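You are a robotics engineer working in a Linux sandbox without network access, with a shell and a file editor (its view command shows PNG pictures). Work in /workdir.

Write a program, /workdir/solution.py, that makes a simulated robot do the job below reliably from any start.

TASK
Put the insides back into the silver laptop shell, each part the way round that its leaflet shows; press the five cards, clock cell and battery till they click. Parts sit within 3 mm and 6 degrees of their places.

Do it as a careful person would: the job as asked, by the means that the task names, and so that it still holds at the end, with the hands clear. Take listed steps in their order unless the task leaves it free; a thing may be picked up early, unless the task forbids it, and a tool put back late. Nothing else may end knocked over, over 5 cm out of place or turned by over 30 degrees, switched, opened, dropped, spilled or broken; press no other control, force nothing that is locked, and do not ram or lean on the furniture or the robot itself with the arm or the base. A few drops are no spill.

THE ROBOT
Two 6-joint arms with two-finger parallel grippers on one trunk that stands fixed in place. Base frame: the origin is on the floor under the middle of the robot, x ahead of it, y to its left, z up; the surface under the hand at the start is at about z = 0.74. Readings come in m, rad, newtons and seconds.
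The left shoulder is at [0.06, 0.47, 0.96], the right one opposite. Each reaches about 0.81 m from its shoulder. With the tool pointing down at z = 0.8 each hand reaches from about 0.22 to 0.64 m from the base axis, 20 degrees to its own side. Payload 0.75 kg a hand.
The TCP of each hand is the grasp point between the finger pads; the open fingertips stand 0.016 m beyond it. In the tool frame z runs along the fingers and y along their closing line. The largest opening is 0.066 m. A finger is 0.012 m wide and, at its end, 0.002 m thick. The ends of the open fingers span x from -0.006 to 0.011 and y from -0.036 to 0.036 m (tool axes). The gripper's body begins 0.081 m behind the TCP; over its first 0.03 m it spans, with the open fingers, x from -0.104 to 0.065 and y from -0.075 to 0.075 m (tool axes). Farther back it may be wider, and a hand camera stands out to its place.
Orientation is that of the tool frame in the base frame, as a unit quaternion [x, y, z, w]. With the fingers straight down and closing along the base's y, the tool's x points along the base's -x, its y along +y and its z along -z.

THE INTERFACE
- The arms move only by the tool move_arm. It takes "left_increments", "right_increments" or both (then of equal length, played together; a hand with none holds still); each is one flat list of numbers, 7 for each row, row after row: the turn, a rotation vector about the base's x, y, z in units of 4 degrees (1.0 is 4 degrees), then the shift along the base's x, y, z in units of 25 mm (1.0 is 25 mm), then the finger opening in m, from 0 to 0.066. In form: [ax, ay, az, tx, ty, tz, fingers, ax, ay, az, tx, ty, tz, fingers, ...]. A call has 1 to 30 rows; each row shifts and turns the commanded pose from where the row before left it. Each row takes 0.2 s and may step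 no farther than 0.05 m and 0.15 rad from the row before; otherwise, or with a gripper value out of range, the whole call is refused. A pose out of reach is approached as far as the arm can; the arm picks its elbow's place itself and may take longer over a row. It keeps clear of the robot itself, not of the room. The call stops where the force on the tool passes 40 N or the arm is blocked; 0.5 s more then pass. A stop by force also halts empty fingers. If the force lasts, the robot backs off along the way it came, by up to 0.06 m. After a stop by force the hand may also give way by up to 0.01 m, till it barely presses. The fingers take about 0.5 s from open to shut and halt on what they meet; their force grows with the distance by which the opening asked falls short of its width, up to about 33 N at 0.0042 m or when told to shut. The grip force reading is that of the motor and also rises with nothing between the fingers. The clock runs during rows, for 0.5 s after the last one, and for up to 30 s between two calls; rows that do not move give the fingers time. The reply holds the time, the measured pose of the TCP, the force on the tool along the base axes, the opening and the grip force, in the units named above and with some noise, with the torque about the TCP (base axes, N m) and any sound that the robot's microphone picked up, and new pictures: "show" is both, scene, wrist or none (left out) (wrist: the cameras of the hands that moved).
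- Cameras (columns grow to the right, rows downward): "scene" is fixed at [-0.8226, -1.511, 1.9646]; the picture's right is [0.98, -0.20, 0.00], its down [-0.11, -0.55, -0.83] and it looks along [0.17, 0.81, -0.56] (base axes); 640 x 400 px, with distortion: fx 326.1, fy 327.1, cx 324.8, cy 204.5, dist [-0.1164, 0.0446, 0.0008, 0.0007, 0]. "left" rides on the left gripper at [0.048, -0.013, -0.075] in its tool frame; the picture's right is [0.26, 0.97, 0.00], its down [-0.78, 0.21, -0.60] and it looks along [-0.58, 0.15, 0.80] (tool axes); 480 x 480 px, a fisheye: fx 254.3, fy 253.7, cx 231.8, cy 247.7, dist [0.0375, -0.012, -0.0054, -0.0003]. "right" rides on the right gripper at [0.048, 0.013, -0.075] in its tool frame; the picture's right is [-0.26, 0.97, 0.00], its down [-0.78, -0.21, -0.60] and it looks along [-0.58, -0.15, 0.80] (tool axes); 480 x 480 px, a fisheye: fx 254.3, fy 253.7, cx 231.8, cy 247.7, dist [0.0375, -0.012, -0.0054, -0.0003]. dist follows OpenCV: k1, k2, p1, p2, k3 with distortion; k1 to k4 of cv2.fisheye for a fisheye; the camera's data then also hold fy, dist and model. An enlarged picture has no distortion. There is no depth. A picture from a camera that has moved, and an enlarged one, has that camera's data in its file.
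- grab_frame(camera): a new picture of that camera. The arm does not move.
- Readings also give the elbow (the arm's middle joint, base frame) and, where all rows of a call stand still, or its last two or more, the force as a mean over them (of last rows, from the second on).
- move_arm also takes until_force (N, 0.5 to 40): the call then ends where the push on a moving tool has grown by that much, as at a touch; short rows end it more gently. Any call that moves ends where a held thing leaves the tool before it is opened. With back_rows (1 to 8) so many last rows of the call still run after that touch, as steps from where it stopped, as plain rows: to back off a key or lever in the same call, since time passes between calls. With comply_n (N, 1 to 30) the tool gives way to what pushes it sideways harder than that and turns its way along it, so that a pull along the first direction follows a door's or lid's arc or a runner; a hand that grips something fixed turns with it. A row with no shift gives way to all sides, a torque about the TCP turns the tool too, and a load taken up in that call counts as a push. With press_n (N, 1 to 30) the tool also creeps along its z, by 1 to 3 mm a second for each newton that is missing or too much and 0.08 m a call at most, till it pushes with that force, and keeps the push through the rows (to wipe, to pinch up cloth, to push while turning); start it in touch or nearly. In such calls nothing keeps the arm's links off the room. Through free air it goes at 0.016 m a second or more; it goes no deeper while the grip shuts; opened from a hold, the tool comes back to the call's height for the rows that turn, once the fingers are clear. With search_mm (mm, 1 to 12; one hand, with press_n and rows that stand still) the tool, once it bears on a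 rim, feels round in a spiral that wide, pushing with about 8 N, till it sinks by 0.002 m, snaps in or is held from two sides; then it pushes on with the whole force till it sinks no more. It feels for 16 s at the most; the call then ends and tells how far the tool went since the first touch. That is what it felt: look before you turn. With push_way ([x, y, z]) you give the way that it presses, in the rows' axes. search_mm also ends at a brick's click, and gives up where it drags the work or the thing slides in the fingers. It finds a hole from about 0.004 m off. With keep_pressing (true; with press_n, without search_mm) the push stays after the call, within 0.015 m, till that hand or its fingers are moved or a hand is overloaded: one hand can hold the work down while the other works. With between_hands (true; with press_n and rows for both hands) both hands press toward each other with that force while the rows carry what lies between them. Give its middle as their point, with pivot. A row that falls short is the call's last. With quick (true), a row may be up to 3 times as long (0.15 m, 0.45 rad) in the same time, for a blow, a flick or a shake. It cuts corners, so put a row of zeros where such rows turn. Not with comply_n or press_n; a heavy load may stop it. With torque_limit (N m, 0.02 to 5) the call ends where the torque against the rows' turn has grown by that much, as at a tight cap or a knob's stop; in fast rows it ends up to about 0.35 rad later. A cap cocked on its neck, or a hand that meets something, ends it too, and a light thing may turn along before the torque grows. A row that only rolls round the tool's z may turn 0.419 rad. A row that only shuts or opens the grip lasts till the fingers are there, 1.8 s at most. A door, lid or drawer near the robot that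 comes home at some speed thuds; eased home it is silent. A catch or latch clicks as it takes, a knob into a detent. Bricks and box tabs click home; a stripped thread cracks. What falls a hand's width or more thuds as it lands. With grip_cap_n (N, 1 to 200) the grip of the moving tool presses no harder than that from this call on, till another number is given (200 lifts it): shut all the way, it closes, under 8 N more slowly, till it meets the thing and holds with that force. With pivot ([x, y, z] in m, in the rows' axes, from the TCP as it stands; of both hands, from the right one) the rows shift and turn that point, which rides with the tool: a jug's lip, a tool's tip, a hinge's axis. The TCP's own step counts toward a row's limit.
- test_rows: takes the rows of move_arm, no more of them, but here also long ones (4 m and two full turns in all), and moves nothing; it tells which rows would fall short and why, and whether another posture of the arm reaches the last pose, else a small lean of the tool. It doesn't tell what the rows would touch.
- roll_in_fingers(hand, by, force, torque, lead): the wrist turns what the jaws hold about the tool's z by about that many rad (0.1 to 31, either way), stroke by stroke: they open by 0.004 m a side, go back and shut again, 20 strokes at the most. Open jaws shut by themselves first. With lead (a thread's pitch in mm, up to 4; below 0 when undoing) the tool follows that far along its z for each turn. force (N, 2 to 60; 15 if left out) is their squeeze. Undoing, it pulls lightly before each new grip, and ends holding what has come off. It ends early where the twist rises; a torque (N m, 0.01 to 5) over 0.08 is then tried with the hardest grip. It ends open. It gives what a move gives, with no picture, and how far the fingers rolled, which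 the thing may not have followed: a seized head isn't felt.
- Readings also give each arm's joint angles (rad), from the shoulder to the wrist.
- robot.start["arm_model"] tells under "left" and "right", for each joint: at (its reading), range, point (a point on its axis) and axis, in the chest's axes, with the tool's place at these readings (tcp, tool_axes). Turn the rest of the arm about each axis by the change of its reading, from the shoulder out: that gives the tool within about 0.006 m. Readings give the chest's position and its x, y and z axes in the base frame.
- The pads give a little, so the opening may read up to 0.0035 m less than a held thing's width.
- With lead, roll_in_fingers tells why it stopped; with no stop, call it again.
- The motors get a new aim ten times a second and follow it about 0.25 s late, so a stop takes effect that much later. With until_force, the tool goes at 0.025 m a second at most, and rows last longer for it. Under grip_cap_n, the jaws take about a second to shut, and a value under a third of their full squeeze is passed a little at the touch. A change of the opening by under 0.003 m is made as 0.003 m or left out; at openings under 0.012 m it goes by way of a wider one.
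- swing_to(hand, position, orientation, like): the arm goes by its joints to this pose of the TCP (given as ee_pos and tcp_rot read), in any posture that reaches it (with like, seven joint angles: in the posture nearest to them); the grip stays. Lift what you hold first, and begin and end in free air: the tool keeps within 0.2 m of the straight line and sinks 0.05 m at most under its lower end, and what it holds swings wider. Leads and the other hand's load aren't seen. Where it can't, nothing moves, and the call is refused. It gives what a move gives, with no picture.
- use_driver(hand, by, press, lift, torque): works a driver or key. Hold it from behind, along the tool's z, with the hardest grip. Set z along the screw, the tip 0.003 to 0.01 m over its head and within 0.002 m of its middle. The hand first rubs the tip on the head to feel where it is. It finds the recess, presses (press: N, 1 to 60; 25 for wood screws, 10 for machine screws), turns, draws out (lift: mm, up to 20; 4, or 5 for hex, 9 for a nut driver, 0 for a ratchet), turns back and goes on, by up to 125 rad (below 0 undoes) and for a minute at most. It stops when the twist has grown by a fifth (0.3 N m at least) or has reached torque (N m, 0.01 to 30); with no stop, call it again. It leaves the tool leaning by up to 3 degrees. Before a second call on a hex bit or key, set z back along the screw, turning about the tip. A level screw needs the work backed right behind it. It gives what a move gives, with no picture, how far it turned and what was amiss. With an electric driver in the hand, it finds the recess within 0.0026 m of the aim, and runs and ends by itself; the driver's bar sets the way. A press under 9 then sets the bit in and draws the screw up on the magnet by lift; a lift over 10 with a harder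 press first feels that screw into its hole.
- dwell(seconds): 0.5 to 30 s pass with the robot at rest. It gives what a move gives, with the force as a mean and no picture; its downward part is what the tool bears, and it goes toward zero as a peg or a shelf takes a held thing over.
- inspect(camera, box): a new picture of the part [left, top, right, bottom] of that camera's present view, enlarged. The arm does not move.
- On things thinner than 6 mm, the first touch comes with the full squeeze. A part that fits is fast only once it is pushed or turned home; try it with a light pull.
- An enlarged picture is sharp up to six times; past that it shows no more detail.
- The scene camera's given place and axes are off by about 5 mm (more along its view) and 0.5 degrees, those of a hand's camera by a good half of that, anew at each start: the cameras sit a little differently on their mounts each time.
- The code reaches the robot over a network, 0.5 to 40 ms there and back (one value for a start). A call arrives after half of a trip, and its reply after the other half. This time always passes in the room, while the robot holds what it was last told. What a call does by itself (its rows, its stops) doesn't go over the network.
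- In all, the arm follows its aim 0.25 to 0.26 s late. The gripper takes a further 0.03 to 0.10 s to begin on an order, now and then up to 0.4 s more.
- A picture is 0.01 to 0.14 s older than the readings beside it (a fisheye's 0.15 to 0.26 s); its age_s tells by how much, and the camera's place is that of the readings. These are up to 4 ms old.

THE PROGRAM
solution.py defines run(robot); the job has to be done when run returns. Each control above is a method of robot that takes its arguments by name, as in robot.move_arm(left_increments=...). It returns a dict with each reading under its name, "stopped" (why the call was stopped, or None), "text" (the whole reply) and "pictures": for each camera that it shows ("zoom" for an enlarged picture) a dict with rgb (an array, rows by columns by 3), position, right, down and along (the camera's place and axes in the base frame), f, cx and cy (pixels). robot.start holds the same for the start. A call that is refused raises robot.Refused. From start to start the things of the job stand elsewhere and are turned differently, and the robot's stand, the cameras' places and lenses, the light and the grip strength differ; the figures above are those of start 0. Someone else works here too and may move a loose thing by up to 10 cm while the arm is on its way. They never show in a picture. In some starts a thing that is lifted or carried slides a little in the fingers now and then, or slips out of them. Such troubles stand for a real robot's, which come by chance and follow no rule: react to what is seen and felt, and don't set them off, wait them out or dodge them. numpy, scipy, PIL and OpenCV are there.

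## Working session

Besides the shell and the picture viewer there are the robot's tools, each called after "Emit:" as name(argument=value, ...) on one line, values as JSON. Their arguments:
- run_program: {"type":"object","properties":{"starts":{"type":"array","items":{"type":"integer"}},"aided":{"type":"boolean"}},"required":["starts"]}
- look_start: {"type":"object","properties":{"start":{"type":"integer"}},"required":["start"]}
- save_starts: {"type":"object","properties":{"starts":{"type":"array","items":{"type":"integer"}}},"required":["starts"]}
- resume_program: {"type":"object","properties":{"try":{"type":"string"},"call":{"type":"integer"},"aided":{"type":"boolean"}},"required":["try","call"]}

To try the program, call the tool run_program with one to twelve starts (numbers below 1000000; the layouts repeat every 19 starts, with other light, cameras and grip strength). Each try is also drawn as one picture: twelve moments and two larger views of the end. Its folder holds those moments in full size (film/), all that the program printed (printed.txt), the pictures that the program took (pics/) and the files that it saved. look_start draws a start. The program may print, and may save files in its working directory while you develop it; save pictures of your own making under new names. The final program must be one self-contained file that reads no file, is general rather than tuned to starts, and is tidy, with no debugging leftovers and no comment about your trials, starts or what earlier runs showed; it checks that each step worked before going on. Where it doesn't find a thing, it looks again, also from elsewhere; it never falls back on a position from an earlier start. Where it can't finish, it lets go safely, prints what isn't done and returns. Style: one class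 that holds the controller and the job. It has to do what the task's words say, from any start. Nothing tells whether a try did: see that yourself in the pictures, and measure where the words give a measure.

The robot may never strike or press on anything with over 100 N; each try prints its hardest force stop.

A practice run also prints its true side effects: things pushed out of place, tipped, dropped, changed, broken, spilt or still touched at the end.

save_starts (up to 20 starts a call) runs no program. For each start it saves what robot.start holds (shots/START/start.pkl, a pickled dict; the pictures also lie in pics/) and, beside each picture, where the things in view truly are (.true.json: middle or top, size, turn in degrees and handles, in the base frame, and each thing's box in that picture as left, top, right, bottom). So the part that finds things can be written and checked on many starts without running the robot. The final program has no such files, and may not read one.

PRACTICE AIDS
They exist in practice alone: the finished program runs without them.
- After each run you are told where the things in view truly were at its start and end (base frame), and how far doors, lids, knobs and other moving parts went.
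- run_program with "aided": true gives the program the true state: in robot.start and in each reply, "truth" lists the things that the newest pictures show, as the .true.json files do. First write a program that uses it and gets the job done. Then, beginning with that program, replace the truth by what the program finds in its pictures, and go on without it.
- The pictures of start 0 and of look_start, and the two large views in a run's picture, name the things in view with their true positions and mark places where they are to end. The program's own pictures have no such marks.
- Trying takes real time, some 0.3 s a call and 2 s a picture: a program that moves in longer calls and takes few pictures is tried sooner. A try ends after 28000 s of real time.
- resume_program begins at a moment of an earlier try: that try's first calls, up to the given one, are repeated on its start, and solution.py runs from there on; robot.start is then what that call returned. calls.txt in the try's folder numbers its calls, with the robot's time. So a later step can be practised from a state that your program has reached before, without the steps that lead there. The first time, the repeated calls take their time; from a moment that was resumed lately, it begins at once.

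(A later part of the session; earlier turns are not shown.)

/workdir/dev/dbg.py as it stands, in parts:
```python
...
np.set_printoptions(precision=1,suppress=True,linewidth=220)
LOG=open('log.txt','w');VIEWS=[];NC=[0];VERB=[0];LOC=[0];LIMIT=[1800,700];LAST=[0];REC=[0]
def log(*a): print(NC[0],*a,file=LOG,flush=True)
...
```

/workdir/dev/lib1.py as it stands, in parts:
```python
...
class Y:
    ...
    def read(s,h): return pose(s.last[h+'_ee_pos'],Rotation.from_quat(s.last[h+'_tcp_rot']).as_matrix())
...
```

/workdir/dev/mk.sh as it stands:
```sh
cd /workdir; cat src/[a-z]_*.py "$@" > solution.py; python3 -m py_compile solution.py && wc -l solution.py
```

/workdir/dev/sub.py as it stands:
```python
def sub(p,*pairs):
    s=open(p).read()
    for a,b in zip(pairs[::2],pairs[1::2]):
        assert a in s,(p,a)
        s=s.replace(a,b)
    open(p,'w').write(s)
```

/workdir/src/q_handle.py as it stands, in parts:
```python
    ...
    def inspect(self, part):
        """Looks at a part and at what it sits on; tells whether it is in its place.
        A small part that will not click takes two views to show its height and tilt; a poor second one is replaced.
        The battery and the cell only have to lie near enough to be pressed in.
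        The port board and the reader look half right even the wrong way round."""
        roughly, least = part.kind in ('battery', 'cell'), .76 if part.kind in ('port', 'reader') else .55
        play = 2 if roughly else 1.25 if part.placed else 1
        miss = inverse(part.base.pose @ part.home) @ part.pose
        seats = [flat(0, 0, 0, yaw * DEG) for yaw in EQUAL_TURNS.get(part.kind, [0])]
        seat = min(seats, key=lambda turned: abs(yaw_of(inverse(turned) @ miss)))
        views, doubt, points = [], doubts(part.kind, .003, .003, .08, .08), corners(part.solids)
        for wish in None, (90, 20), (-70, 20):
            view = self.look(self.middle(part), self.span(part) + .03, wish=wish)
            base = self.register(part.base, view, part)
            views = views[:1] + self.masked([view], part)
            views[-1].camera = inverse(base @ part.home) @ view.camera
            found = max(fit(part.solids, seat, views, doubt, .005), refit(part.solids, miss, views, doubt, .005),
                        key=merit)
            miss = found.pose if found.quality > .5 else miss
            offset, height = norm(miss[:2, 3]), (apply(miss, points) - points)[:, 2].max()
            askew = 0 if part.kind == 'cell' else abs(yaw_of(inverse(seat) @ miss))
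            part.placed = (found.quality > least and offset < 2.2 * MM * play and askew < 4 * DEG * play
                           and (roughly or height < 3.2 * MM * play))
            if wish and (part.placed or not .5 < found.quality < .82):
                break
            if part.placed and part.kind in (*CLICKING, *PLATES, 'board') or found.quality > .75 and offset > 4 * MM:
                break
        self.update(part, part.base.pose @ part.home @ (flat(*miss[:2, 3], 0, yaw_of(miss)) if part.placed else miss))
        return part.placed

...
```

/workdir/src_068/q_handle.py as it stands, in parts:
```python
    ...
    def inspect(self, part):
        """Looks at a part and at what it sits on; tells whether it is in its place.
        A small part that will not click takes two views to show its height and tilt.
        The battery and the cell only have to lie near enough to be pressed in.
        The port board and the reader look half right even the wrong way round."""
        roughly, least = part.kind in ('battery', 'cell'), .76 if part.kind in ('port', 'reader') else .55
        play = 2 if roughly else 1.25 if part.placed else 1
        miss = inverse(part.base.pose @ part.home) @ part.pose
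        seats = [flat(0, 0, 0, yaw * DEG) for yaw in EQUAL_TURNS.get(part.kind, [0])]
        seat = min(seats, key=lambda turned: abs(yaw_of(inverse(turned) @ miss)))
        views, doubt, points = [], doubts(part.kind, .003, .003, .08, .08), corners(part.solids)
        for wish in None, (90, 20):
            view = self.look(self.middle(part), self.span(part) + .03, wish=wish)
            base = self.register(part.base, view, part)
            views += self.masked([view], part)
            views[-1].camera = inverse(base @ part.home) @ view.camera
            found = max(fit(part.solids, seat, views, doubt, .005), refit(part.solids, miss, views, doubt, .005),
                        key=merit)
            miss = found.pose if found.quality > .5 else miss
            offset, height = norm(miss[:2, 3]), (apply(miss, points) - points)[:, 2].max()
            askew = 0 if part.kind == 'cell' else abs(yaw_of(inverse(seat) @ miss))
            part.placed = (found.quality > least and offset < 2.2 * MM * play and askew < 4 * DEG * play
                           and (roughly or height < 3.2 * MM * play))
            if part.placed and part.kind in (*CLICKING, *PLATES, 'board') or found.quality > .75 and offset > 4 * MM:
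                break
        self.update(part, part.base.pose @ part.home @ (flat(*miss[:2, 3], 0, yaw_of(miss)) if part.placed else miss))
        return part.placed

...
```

```bash
cd /workdir && python3 - <<'E'
exec(open('dev/sub.py').read())
sub('src/q_handle.py',
"            if wish and (part.placed or not .5 < found.quality < .82):",
"            if wish and (part.placed or part.kind != 'speaker' or not .5 < found.quality < .82):",
"""        A small part that will not click takes two views to show its height and tilt; a poor second one is replaced.
""",
"""        A small part that will not click takes two views to show its height and tilt.
        A speaker has few edges to go by, so a poor second view of it is replaced by a third.
""")
E
sed -i 's/LIMIT=\[1800,700\]/LIMIT=[2800,1200]/' dev/dbg.py
bash dev/mk.sh && python3 dev/lint.py solution.py && cat src/z_job.py && sed -n 255,330p src/q_handle.py && cat src/n_look.py
```

```text
2688 solution.py
unused globals ['run']
unknown self. set() unused {'run'}
long []

    # The job.

    def done(self, part):
        return part.placed and (part.clicked or part.kind not in CLICKING)

    def due(self, part):
        """Whether the parts that go under one are in."""
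        return all(other.placed for other in self.parts if other.kind in UNDER.get(part.kind, []))

    def let_go(self):
        """Puts down whatever is held, where it was taken from, and lifts the hands."""
        for hand in HANDS:
            with suppress(*self.troubles):
                if self.held[hand]:
                    self.put_down(hand, self.held[hand].part.pose)
            with suppress(*self.troubles):
                if self.held[hand]:
                    self.release(hand)
                elif self.tip(hand)[2, 3] < self.table + .04:
                    self.withdraw(hand)

    def recover(self, part):
        """After a setback: frees the hands and looks how things stand."""
        self.let_go()
        with suppress(*self.troubles):
            home = (part.base.pose @ part.home)[:3, 3]
            self.follow_shell((self.shell.pose[:3, 3] + 2 * home) / 3)
            if part.pose is not None and not part.lying and norm(part.pose[:2, 3] - home[:2]) < .008:
                self.inspect(part)

    def advance(self, part):
        """Takes a part one step nearer to its place."""
        part.trouble = 'it would not go into its place'
        self.clear_place(part)
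        self.pair_off(part)
        self.locate(part)
        if part.kind in PLATES:
            self.coax(part)
        else:
            self.fetch(part)

    def work_on(self, part):
        """Goes on with one part until it is done or has had too many setbacks.
        One that does not click when pressed twice is taken out and put in again."""
        attempts, patience = (32, 8) if part.kind in PLATES or part.lying else (14, 6)
        setbacks = presses = 0
        for _ in range(attempts):
            try:
                if part.placed and presses < 2:
                    presses += 1
                    self.press(part)
                else:
                    presses = 0
                    self.advance(part)
            except self.troubles as trouble:
                part.trouble, setbacks = str(trouble), setbacks + 1
                self.recover(part)
            if self.done(part) or setbacks >= patience or part.pose is None:
                return

    def review(self):
        """Looks again at the parts that are neither latched nor held down by others."""
        for part in self.parts:
            if part.placed and part.kind not in (*CLICKING, *join(UNDER.values())):
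                part.trouble = 'it has not stayed in its place'
                with suppress(*self.troubles):
                    self.inspect(part)

    def assemble(self, parts):
        """Goes through some parts in their order, and up to twice more for any that are left undone."""
        for _ in range(3):
            self.sweep()
            for part in parts:
                if not self.done(part) and self.due(part):
                    if part.kind == 'caddy':
                        self.sweep()  # The plates are pushed across the table, which has to be known afresh.
                    self.work_on(part)
            self.review()
            if all(map(self.done, parts)):
                return

    def run(self):
        """Does the job. The tall hinges are easily knocked out, so they wait till all else is in."""
        try:
            self.calibrate()
            self.assemble([part for part in self.parts if part.kind != 'hinge'])
            self.assemble(self.parts)
        except self.troubles as trouble:
            print(f'The work broke off: {trouble}.')
        self.let_go()
        for hand in HANDS:
            with suppress(*self.troubles):
                self.travel(hand, PARKED[hand], opening=WIDEST)
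        for part in self.parts:
            if not self.done(part):
                print(f'Not done: the {part.kind} ({part.trouble}).')


def run(robot):
    LaptopAssembler(robot).run()
        return leg.relay is not None

    def fetch(self, part, away=None):
        """One leg of a part's way. A grip with which that does not work out is shunned from then on."""
        leg = self.plan(part, away)
        push = self.may_have_fallen(part) and (not leg or part.misses > 2) and self.dislodging(part)
        if push:
            part.misses = 0
            self.shove(part, push)
        elif leg:
            part.shunned.append(leg.tip)
            self.pick(part, leg)
            if self.deliver(part, leg, away):
                part.shunned.pop()
        elif away is None:
            self.make_room(part)
        else:
            raise RuntimeError(f'the {part.kind} is in its way')

    def escapes(self, part):
        """Headings and distances by which a part can slide, roughly in the order of how open the ground is there."""
        points, others = apply(part.pose, footprint(part.solids)), self.things(part)
        headings, distances = yaw_of(self.shell.pose) + np.radians(range(0, 360, 30)), np.arange(0, .081, .005)
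        shifts = np.c_[np.cos(headings), np.sin(headings), 0 * headings][:, None, None] * distances[:, None, None]
        rooms = clearance(points + shifts + UP * 2 * MM, others)
        free = (np.minimum.accumulate(rooms, 1) > min(rooms[0, 0], 0) - .5 * MM) & (distances > .012)
        lying = points * (1, 1, 0) + UP * (self.ground(part, part.pose) + 2 * MM)
        openness = clearance((lying + shifts)[..., None, :], others, .02).mean(2)
        scores = openness - .03 * distances + 1.5 * MM * self.random.random((len(headings), 1))
        return [(headings[row], distances[column])
                for row, column in sorted(np.argwhere(free), key=lambda cell: -scores[tuple(cell)])]

    def dislodging(self, part):
        """A way, if any, to push a small part with the shut fingers out of where it cannot be pinched."""
        axes = np.array([tool_axes(heading * DEG, lean * DEG)
                         for heading, lean in product(range(0, 360, 90), (-20, 0, 20, 35))])
        for heading, distance in self.escapes(part)[:60]:
            frame = flat(*part.pose[:3, 3], heading)
            points, paths, costs = apply(inverse(frame) @ part.pose, footprint(part.solids)), [], []
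            for rotation, share in product(axes, (0, -.3, .3)):
                across, half = share * np.ptp(points[:, 1]), np.abs(rotation[:, 0]) * 5 * MM
                x, _, z = points[np.argmin(points[:, 0] + 2 * np.abs(points[:, 1] - across))]
                stops = np.linspace(points[:, 0].min() - .006, x + distance - .002, 8) - half[0]
                paths.append([frame @ pose((stop, across, z + half[2] + 1.5 * MM), rotation) for stop in stops])
                costs.append(8 * abs(share) + 300 * (half[0] + half[2]))
            push = self.easiest(part, np.array(paths), np.array(costs), 0, .4 * MM)
            if push:
                push.path = flat(0, 0, -2.5 * MM) @ push.path
                push.places = frame @ [flat(way, 0, 0) for way in np.linspace(0, distance, 7)]
                return push
        return None

    def put_aside(self, part, point):
        self.locate(part)
        if part.kind not in PINCHES:
            raise RuntimeError(f'the {part.kind} is in its way')
        self.fetch(part, point)

    def make_room(self, part):
        """Puts aside the loose part that lies nearest to one that is hemmed in."""
        point = part.pose[:3, 3]
        others = [other for other in self.loose(part) if other.kind in PINCHES]
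        distances = [norm(other.pose[:3, 3] - point) for other in others]
        if min(distances, default=np.inf) >= ROOM + .1:
            raise RuntimeError('there is no way to bring it to its place')
        self.put_aside(others[np.argmin(distances)], point)

    def clear_place(self, part):
        """Puts aside the loose parts that lie where one belongs."""
        own = part.lying or part
        home = part.base.pose @ own.home
        for other in self.loose(part):
            if clearance(apply(home, footprint(own.solids)) - UP * .02, [other]) < -2 * MM:
                self.put_aside(other, home[:3, 3])

    # Looking and calibrating.

    def lens(self, hand, picture):
        """The pose of a picture's camera relative to the fingertips, before calibration."""
        axes = np.transpose([picture['right'], picture['down'], picture['along']])
        return pose(LENS[hand], forward(hand, self.joints(hand))[0][:3, :3].T @ axes)

    def snapshot(self, hand, point, size):
        """An enlarged view round a point from where the hand is now."""
        (focal, centre, lens), tip = self.optics[hand], self.tip(hand)
        ray = apply(inverse(tip @ self.mount[hand] @ lens), point)
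        half = np.clip(focal * np.arctan(size / 2 / norm(ray)), 45, 200)
        middle = np.clip(centre + unit(ray[:2]) * focal * np.arctan2(norm(ray[:2]), ray[2]), half, 480 - half)
        frame = [int(edge) for edge in (*(middle - half), *(middle + half))]
        picture = self.robot.inspect(camera=hand, box=frame)['pictures']['zoom']
        given = self.lens(hand, picture)
        view = make_view(picture, tip @ self.mount[hand] @ given, self.light[hand],
                         hand=hand, joints=self.joints(hand), given=given, point=point, size=size)
        self.light[hand] = view.light
        return hide(view, fingers(tip, self.reading[hand + '_finger_gap'], self.blur[hand]))

    def look(self, point, size, hands=HANDS, wish=None, tilt=.15):
        """Moves a hand's camera over a point and takes a view, as steeply as it can or else nearest to `wish`:
        a heading, from straight out, and a lean in degrees. The line of sight lies at `tilt` to the fingers."""
        options, floor = [], max(self.table + .058, self.ceiling(point, .16) - .015)
        headings, leans = np.radians([0, 35, -35, 70, -70, 105, -105, 140, -140]), np.radians([-20, -8, 5, 18, 30, 42])
        for hand, heading, lean in product(hands, headings, leans):
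            outward = np.arctan2(*(point - SHOULDER[hand])[1::-1])
            axes = tool_axes(outward + heading, lean)
            ray = axes @ (-np.sin(tilt), 0, np.cos(tilt))
            position = point - axes @ LENS[hand] - ray * max(.12, size * .9)
            tip = pose(position + ray / ray[2] * max(0, floor - position[2]), axes)
            if not self.allowed(hand, tip, .05) or self.brushes(hand, [tip]):
                continue
            if wish:
                cost = norm(turn_vector(axes @ tool_axes(outward + wish[0] * DEG, wish[1] * DEG).T))
            else:
                cost = np.arccos(-ray[2]) + .1 * norm(self.solve(hand, tip) - self.joints(hand))
            options.append((cost, hand, tip))
        if not options:
            raise RuntimeError('no place to look from')
        _, hand, tip = min(options, key=lambda option: option[0])
        self.travel(hand, tip, wait=3, opening=WIDEST)
        return self.snapshot(hand, point, size)

    def find_shell(self, hand):
        """A first view of the whole shell, sought from one place after another, and the shell's fit in it."""
        for spot in ((.39, .04), (.45, -.1), (.45, .18), (.3, 0)):
            view = self.look(np.array([*spot, self.table + .006]), .42, [hand], tilt=.1)
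            fits = [fit(SHAPES['shell'], flat(x, y, self.table, yaw + half), [view], [.02] * 3 + [.06] * 3, .025)
                    for _, x, y, yaw in search('shell', survey(view, view.point, .33, .003), 3) for half in (0, np.pi)]
            best = max(fits, key=merit)
            if best.quality > .65 and best.count > 120:
                return view, best
        raise RuntimeError('the shell was not found')

    def calibrate(self):
        """Finds the shell, the joints' offsets and the cameras' mounts from views of the shell in many postures."""
        sightings, errors = [], np.zeros(len(ERROR_SPREAD))
        for hand in HANDS:
            view, found = self.find_shell(hand)
            origin = self.shell.pose if sightings else flat(*found.pose[:2, 3], TABLE, yaw_of(found.pose))
            sightings.append((view, found))
            errors = self.adjust(sightings, np.r_[errors[:-6], np.zeros(6)], origin)
            marks = apply(self.shell.pose, LANDMARKS)
            nearest = marks[np.argsort(norm(marks - SHOULDER[hand]))]
            for mark, wish in zip(nearest[[1, 0, 2, 3, 0, 1, 0, 4, 2]], POSTURES):
                view = self.look(mark, .16, [hand], wish)
                error = 3 * MM + 2.5 * self.blur[hand]
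                found = fit(SHAPES['shell'], self.shell.pose, [view], [.005] * 3 + [.02] * 3, error)
                if found.quality > .65 and found.count > 80:
                    sightings.append((view, found))
                    errors = self.adjust(sightings, errors, origin)
                    self.blur[hand] = max(.5 * MM, .65 * self.blur[hand])
            if self.blur[hand] > .6 * MM:
                raise RuntimeError(f'the {hand} arm could not be calibrated')

    def adjust(self, sightings, errors, origin):
        """Solves for both arms' joint offsets and camera mounts and for the shell's shift from `origin`.
        Each sighting is weighed at its focus, where the camera's axis meets the shell."""
        floor = np.diag([.3 * MM] * 3 + [.0015] * 3) ** 2
        measured = []
        for view, found in sightings:
            camera = inverse(found.pose) @ view.camera
            focus = pose(camera[:3, 3] - camera[:3, 2] * camera[2, 3] / camera[2, 2])
            lever = np.eye(6)
            lever[:3, 3:] = np.cross(focus[:3, 3], np.eye(3))
            spread = lever @ np.linalg.inv(found.information + np.eye(6)) @ lever.T + floor
            measured.append((view, inverse(camera) @ focus, inverse(focus), np.linalg.inv(np.linalg.cholesky(spread))))

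        def unpack(values, hand):
            first, place = 12 * HANDS.index(hand), pose(LENS[hand])
            return values[first:first + 6], nudged(place, values[first + 6:first + 12]) @ inverse(place)

        def misses(values):
            arms, shell = {hand: unpack(values, hand) for hand in HANDS}, inverse(nudged(origin, values[-6:]))
            rows = [values / ERROR_SPREAD]
            for view, focus, back, weight in measured:
                offsets, mount = arms[view.hand]
                tool = forward(view.hand, view.joints + offsets)[0]
                rows.append(weight @ difference(back @ shell @ tool @ TIP @ mount @ view.given @ focus, np.eye(4)))
            return np.concatenate(rows)

        errors = least_squares(misses, errors, loss='soft_l1', f_scale=2, x_scale=.001, ftol=1e-4).x
        for hand in HANDS:
            self.offsets[hand], self.mount[hand] = unpack(errors, hand)
        self.shell.pose = nudged(origin, errors[-6:])
        self.table = self.shell.pose[2, 3]
        return errors
```

```bash
cd /workdir && cat dev/dbg.py dev/job.py dev/full1.py; diff <(cat src_068/[a-z]_*.py) <(cat src/[a-z]_*.py)
```

```text
import pickle,time,os,sys,traceback
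np.set_printoptions(precision=1,suppress=True,linewidth=220)
LOG=open('log.txt','w');VIEWS=[];NC=[0];VERB=[0];LOC=[0];LIMIT=[2800,1200];LAST=[0];REC=[0]
def log(*a): print(NC[0],*a,file=LOG,flush=True)
def pack(v):
    d=dict(vars(v));d.pop('plan',0);d['image']=(np.clip(np.exp(v.image[...,:3])-14+.5,0,255).astype(np.uint8),v.image[...,3]>.5);return d
class Spy:
    def __init__(s,r): s.r=r;s.start=r.start;s.Refused=r.Refused;s.truth=[];s.tape=open('tape.pkl','wb');pickle.dump(dict(r.start),s.tape)
    def __getattr__(s,k):
        def f(**kw):
            if NC[0]>LIMIT[0] or time.process_time()>LIMIT[1]: print('WATCHDOG');raise KeyboardInterrupt
            NC[0]+=1
            try: o=getattr(s.r,k)(**kw)
            except s.Refused as e: log('   REFUSED',e);pickle.dump((k,kw,str(e)),s.tape);raise
            pickle.dump((k,kw,dict(o)),s.tape);s.tape.flush();s.truth=o.get('truth') or s.truth
            if o.get('stopped'): log('   STOPPED',o['stopped'])
            for l in o['text'].split('\n'):
                if l.strip() and not l.startswith(('clock','left_','right_','chest ','left joints','right joints','stopped','stops so')) and k not in('inspect','grab_frame'): log('   TEXT',l[:300])
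            return o
        return f
def d6(d): return '[%.1f %.1f %.1f | %.1f %.1f %.1f]'%(*d[:3]*1e3,*d[3:]/DEG)
_fit=fit;QUIET=[0]
def fit(solids,guess,views,doubt,error=4*MM):
    f=LAST[0]=_fit(solids,guess,views,doubt,error)
    if not QUIET[0]:
        k=([k for k,s in SHAPES.items() if len(s)==len(solids) and s[0].high==solids[0].high and np.allclose(np.ptp(s[0].outline,axis=0),np.ptp(solids[0].outline,axis=0))]+['?'])[0]
        log('     fit',k,'q%.2f n%d'%(f.quality,f.count),d6(difference(inverse(guess)@f.pose,np.eye(4))),'z%.1f'%(f.pose[2,3]*1e3-740))
        pickle.dump((NC[0],k,[pack(v) for v in views],solids,guess,f.pose,doubt,error),open('fit%04d_%d.pkl'%(NC[0],len(VIEWS)),'wb'));VIEWS.append(0)
    return f
_marking=marking
def marking(view,solid,place):
    m=_marking(view,solid,place);log('   marking %.2f'%m,solid.colour);pickle.dump((NC[0],'mark',[pack(view)],[solid],place,place,0,0),open('mark%04d.pkl'%NC[0],'wb'));return m
def trace(a,name,show=None,quiet=False):
    f=getattr(a,name)
    def g(*x,**k):
        log(' >',name,*[getattr(v,'kind',v) for v in x if isinstance(v,str) or hasattr(v,'kind')]) if not show else 0
        QUIET[0]+=quiet
        try: r=f(*x,**k)
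        except RuntimeError as e: log('  SETBACK in',name,e);raise
        finally: QUIET[0]-=quiet
        if show and show(r,*x): log('  ',name,show(r,*x))
        return r
    setattr(a,name,g)
def save(a,tag):
    pickle.dump(({k:v for k,v in vars(a).items() if k not in('robot','reading','troubles') and not callable(v)},NC[0]),open('state%04d.pkl'%NC[0],'wb'));log('STATE',tag,'t=%.0f cpu=%.0f'%(a.reading['clock'],time.process_time()))
def begin(robot,state=None):
    spy=Spy(robot)
    if state:
        d,n=pickle.load(open('/workdir/runs/'+state,'rb'));NC[0]=n
        a=LaptopAssembler(SimpleNamespace(Refused=robot.Refused,start=pickle.load(open('/workdir/shots/0/start.pkl','rb'))));vars(a).update(d);a.robot=spy;a.reading=robot.start
    else: a=LaptopAssembler(spy)
    for p in a.parts: p.solids=SHAPES[p.kind]
    for n in('calibrate','sweep','spots'): trace(a,n,quiet=True)
    for n in('pick','insert','put_down','stand_up','lay_down','nudge','review','follow_shell','tip_over'): trace(a,n)
    ch=a.chart
    a.chart=lambda V:(pickle.dump(([pack(v) for v in V],NC[0],a.shell.pose,spy.truth),open('V%04d.pkl'%NC[0],'wb')),ch(V))
    lo=a.locate
    def locate(p,*x):
        save(a,p.kind);QUIET[0]+=p.kind not in('hinge','upright caddy','upright drive')
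        try: lo(p,*x)
        except RuntimeError as e: log('  SETBACK in locate',e);raise
        finally: QUIET[0]=0
        log('  at',d6(difference(p.pose,flat(0,0,.74))),*[(t['centre'],t['yaw'],t['tilt']) for t in spy.truth if p.kind.split()[-1] in t['name']])
    a.locate=locate
    trace(a,'shove',lambda r,p,w:'%s %.1f to %s'%(w.hand,norm((w.places[-1]-w.places[0])[:3,3])*1e3,d6(difference(p.pose,flat(0,0,.74)))))
    trace(a,'make_room')
    trace(a,'dislodging',lambda r,p:'%s %s'%(p.kind,r and (r.hand,d6(difference(r.path[0],flat(0,0,.74))),(r.path[-1]-r.path[0])[:3,3]*1e3)) )
    rc=a.reconsider
    a.reconsider=lambda *x:(REC.__setitem__(0,rc(*x)),REC[0])[1]
    trace(a,'examine',lambda r,p,*x:'%s %s q%.2f %s %s'%(p.kind,bool(r),REC[0].quality,d6(difference(REC[0].pose,flat(0,0,.74))),[(t['centre'],t['yaw'],t['tilt']) for t in spy.truth if p.kind.split()[-1] in t['name']]) if not r or a.dropped&{p.kind.split()[-1]} else '')
    trace(a,'recognise',lambda r,*x:REC.__setitem__(0,r) or '')
    lg=a.let_go
    a.let_go=lambda:(log('LETGO',traceback.format_exc().strip().split('\n')[-1][:200]),lg())
    trace(a,'route',lambda r,p,*x:'%s c%.1f %s w%.0f tip%s lean%.0f %s'%(p.kind,r.cost,r.hand,r.width*1e3,r.tip[:3,3]*1e3,np.degrees(np.arcsin(r.tip[2,0])),'' if r.relay is None else 'RELAY %s %s'%(d6(difference(r.relay,flat(0,0,.74))),'TOW' if r.towed else 'ROUGH' if r.rough else '')))
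    trace(a,'pinch',lambda r,h,p:'gap %.1f F %.1f'%(r*1e3,a.reading[h+'_finger_force']))
    trace(a,'lower',lambda r,h,g,*x:'h %.1f miss %s bear %.1f/%.1f'%(r*1e3,a.steering(h,g)[0]*1e3,a.bearing(h),x[-1]))
    st=a.steering;last=[0]
    def steering(h,g):
        r=st(h,g)
        if VERB[0] and last[0]!=NC[0]: last[0]=NC[0];log('       .',r[0]*1e3,'%.1f'%a.bearing(h))
        return r
    a.steering=steering
    trace(a,'hop',lambda r,h,g,*x:'miss %s'%(a.steering(h,g)[0]*1e3))
    trace(a,'press',lambda r,p:'%s %s'%(p.kind,p.clicked))
    trace(a,'inspect',lambda r,p:'%s %s %s'%(p.kind,r,d6(difference(LAST[0].pose,np.eye(4)))+d6(difference(inverse(p.base.pose@p.home)@p.pose,np.eye(4)))))
    trace(a,'register',lambda r,*x:LOC.__setitem__(0,r) or '')
    return a
def report(a):
    save(a,'end');print('t=%.0f'%a.reading['clock'],'NOT DONE:',[(p.kind,p.trouble) for p in a.parts if not a.done(p)])
def job(a,parts):
    for p in parts:
        if p.kind=='caddy' and FRESH[0]: a.sweep()
        if not a.done(p): a.work_on(p)
    report(a)
FRESH=[1]
def run(robot):
    a=begin(robot)
    try: a.run()
    except KeyboardInterrupt: pass
    report(a)
1542,1543c1542,1544
<         Gives its pose as it appears there."""
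<         members, before = self.assembly(base, without), base.pose
---
>         Gives its pose as it appears there. The pipe hangs askew over the shell's floor and is no guide to that."""
>         members = [member for member in self.assembly(base, without) if member.kind != 'pipe' or base is not self.shell]
>         before = base.pose
1984c1985,1987
<             taking += sum(2.5 * np.exp(-np.square(options.tips - tip).sum((1, 2)) / .2) for tip in part.shunned)
---
>             for tip in part.shunned:
>                 apart = np.square(options.tips - tip).sum(1)
>                 taking += 2.5 * np.exp(-apart.sum(1) / .2) + np.exp(-apart[:, 3] / .01 ** 2)
2176a2180
>         A speaker has few edges to go by, so a poor second view of it is replaced by a third.
2185c2189
<         for wish in None, (90, 20):
---
>         for wish in None, (90, 20), (-70, 20):
2188c2192
<             views += self.masked([view], part)
---
>             views = views[:1] + self.masked([view], part)
2196a2201,2202
>             if wish and (part.placed or part.kind != 'speaker' or not .5 < found.quality < .82):
>                 break
2453a2460
>         """Pushes a part along a path. Fingers that wedge it against the ground go on at an upward slope."""
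2460,2461c2467,2473
<         self.move(hand, *push.path[1:], pace=.007, push=.7 * places[len(places) // 2, :3, 0], free=False)
<         reached = places[norm(push.path[1:, :3, 3] - self.tip(hand)[:3, 3]).argmin()]
---
>         ahead = push.path[1:]
>         for _ in range(2):
>             stopped = self.move(hand, *ahead, pace=.007, push=.7 * places[len(places) // 2, :3, 0], free=False)
>             passed = norm(push.path[1:, :3, 3] - self.tip(hand)[:3, 3]).argmin()
>             reached, ahead = places[passed], flat(0, 0, 3 * MM) @ push.path[passed + 2:]
>             if not (stopped and len(ahead)):
>                 break
```

```bash
cd /workdir && rm -rf src_070 && cp -r src src_070 && bash dev/mk.sh && md5sum solution.py && grep -n -e 'open(' -e pickle -e 'print(' solution.py
```

```text
2688 solution.py
e2805849d601332f99fffe7d09a97be1  solution.py
236:def footprint(solids, spacing=.008):
1020:    top, eye = apply(place, .85 * footprint([solid], .004) + UP * solid.high), view.camera[:3, 3]
1669:        under, top = self.surface(point, part), self.surface(apply(place, .7 * footprint(part.solids)), part)
1706:        return min(self.surface(point, part) for point in apply(place, footprint(part.solids, .04)))
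1734:        uneven = self.surface(top + footprint(part.solids), part) > ground + 2 * MM
1740:                if clearance(apply(place, footprint(part.solids)), fittings) > -1.5 * MM:
1922:        points = apply(places, footprint(part.solids, spacing)) - UP * .02
1935:        points = apply(paths, footprint(part.solids, .02)) - UP * .02
2270:        points, others = apply(part.pose, footprint(part.solids)), self.things(part)
2287:            points, paths, costs = apply(inverse(frame) @ part.pose, footprint(part.solids)), [], []
2321:            if clearance(apply(home, footprint(own.solids)) - UP * .02, [other]) < -2 * MM:
2352:                if worn or clearance(apply(place, footprint(part.solids)), others) <= .004:
2677:            print(f'The work broke off: {trouble}.')
2684:                print(f'Not done: the {part.kind} ({part.trouble}).')
```

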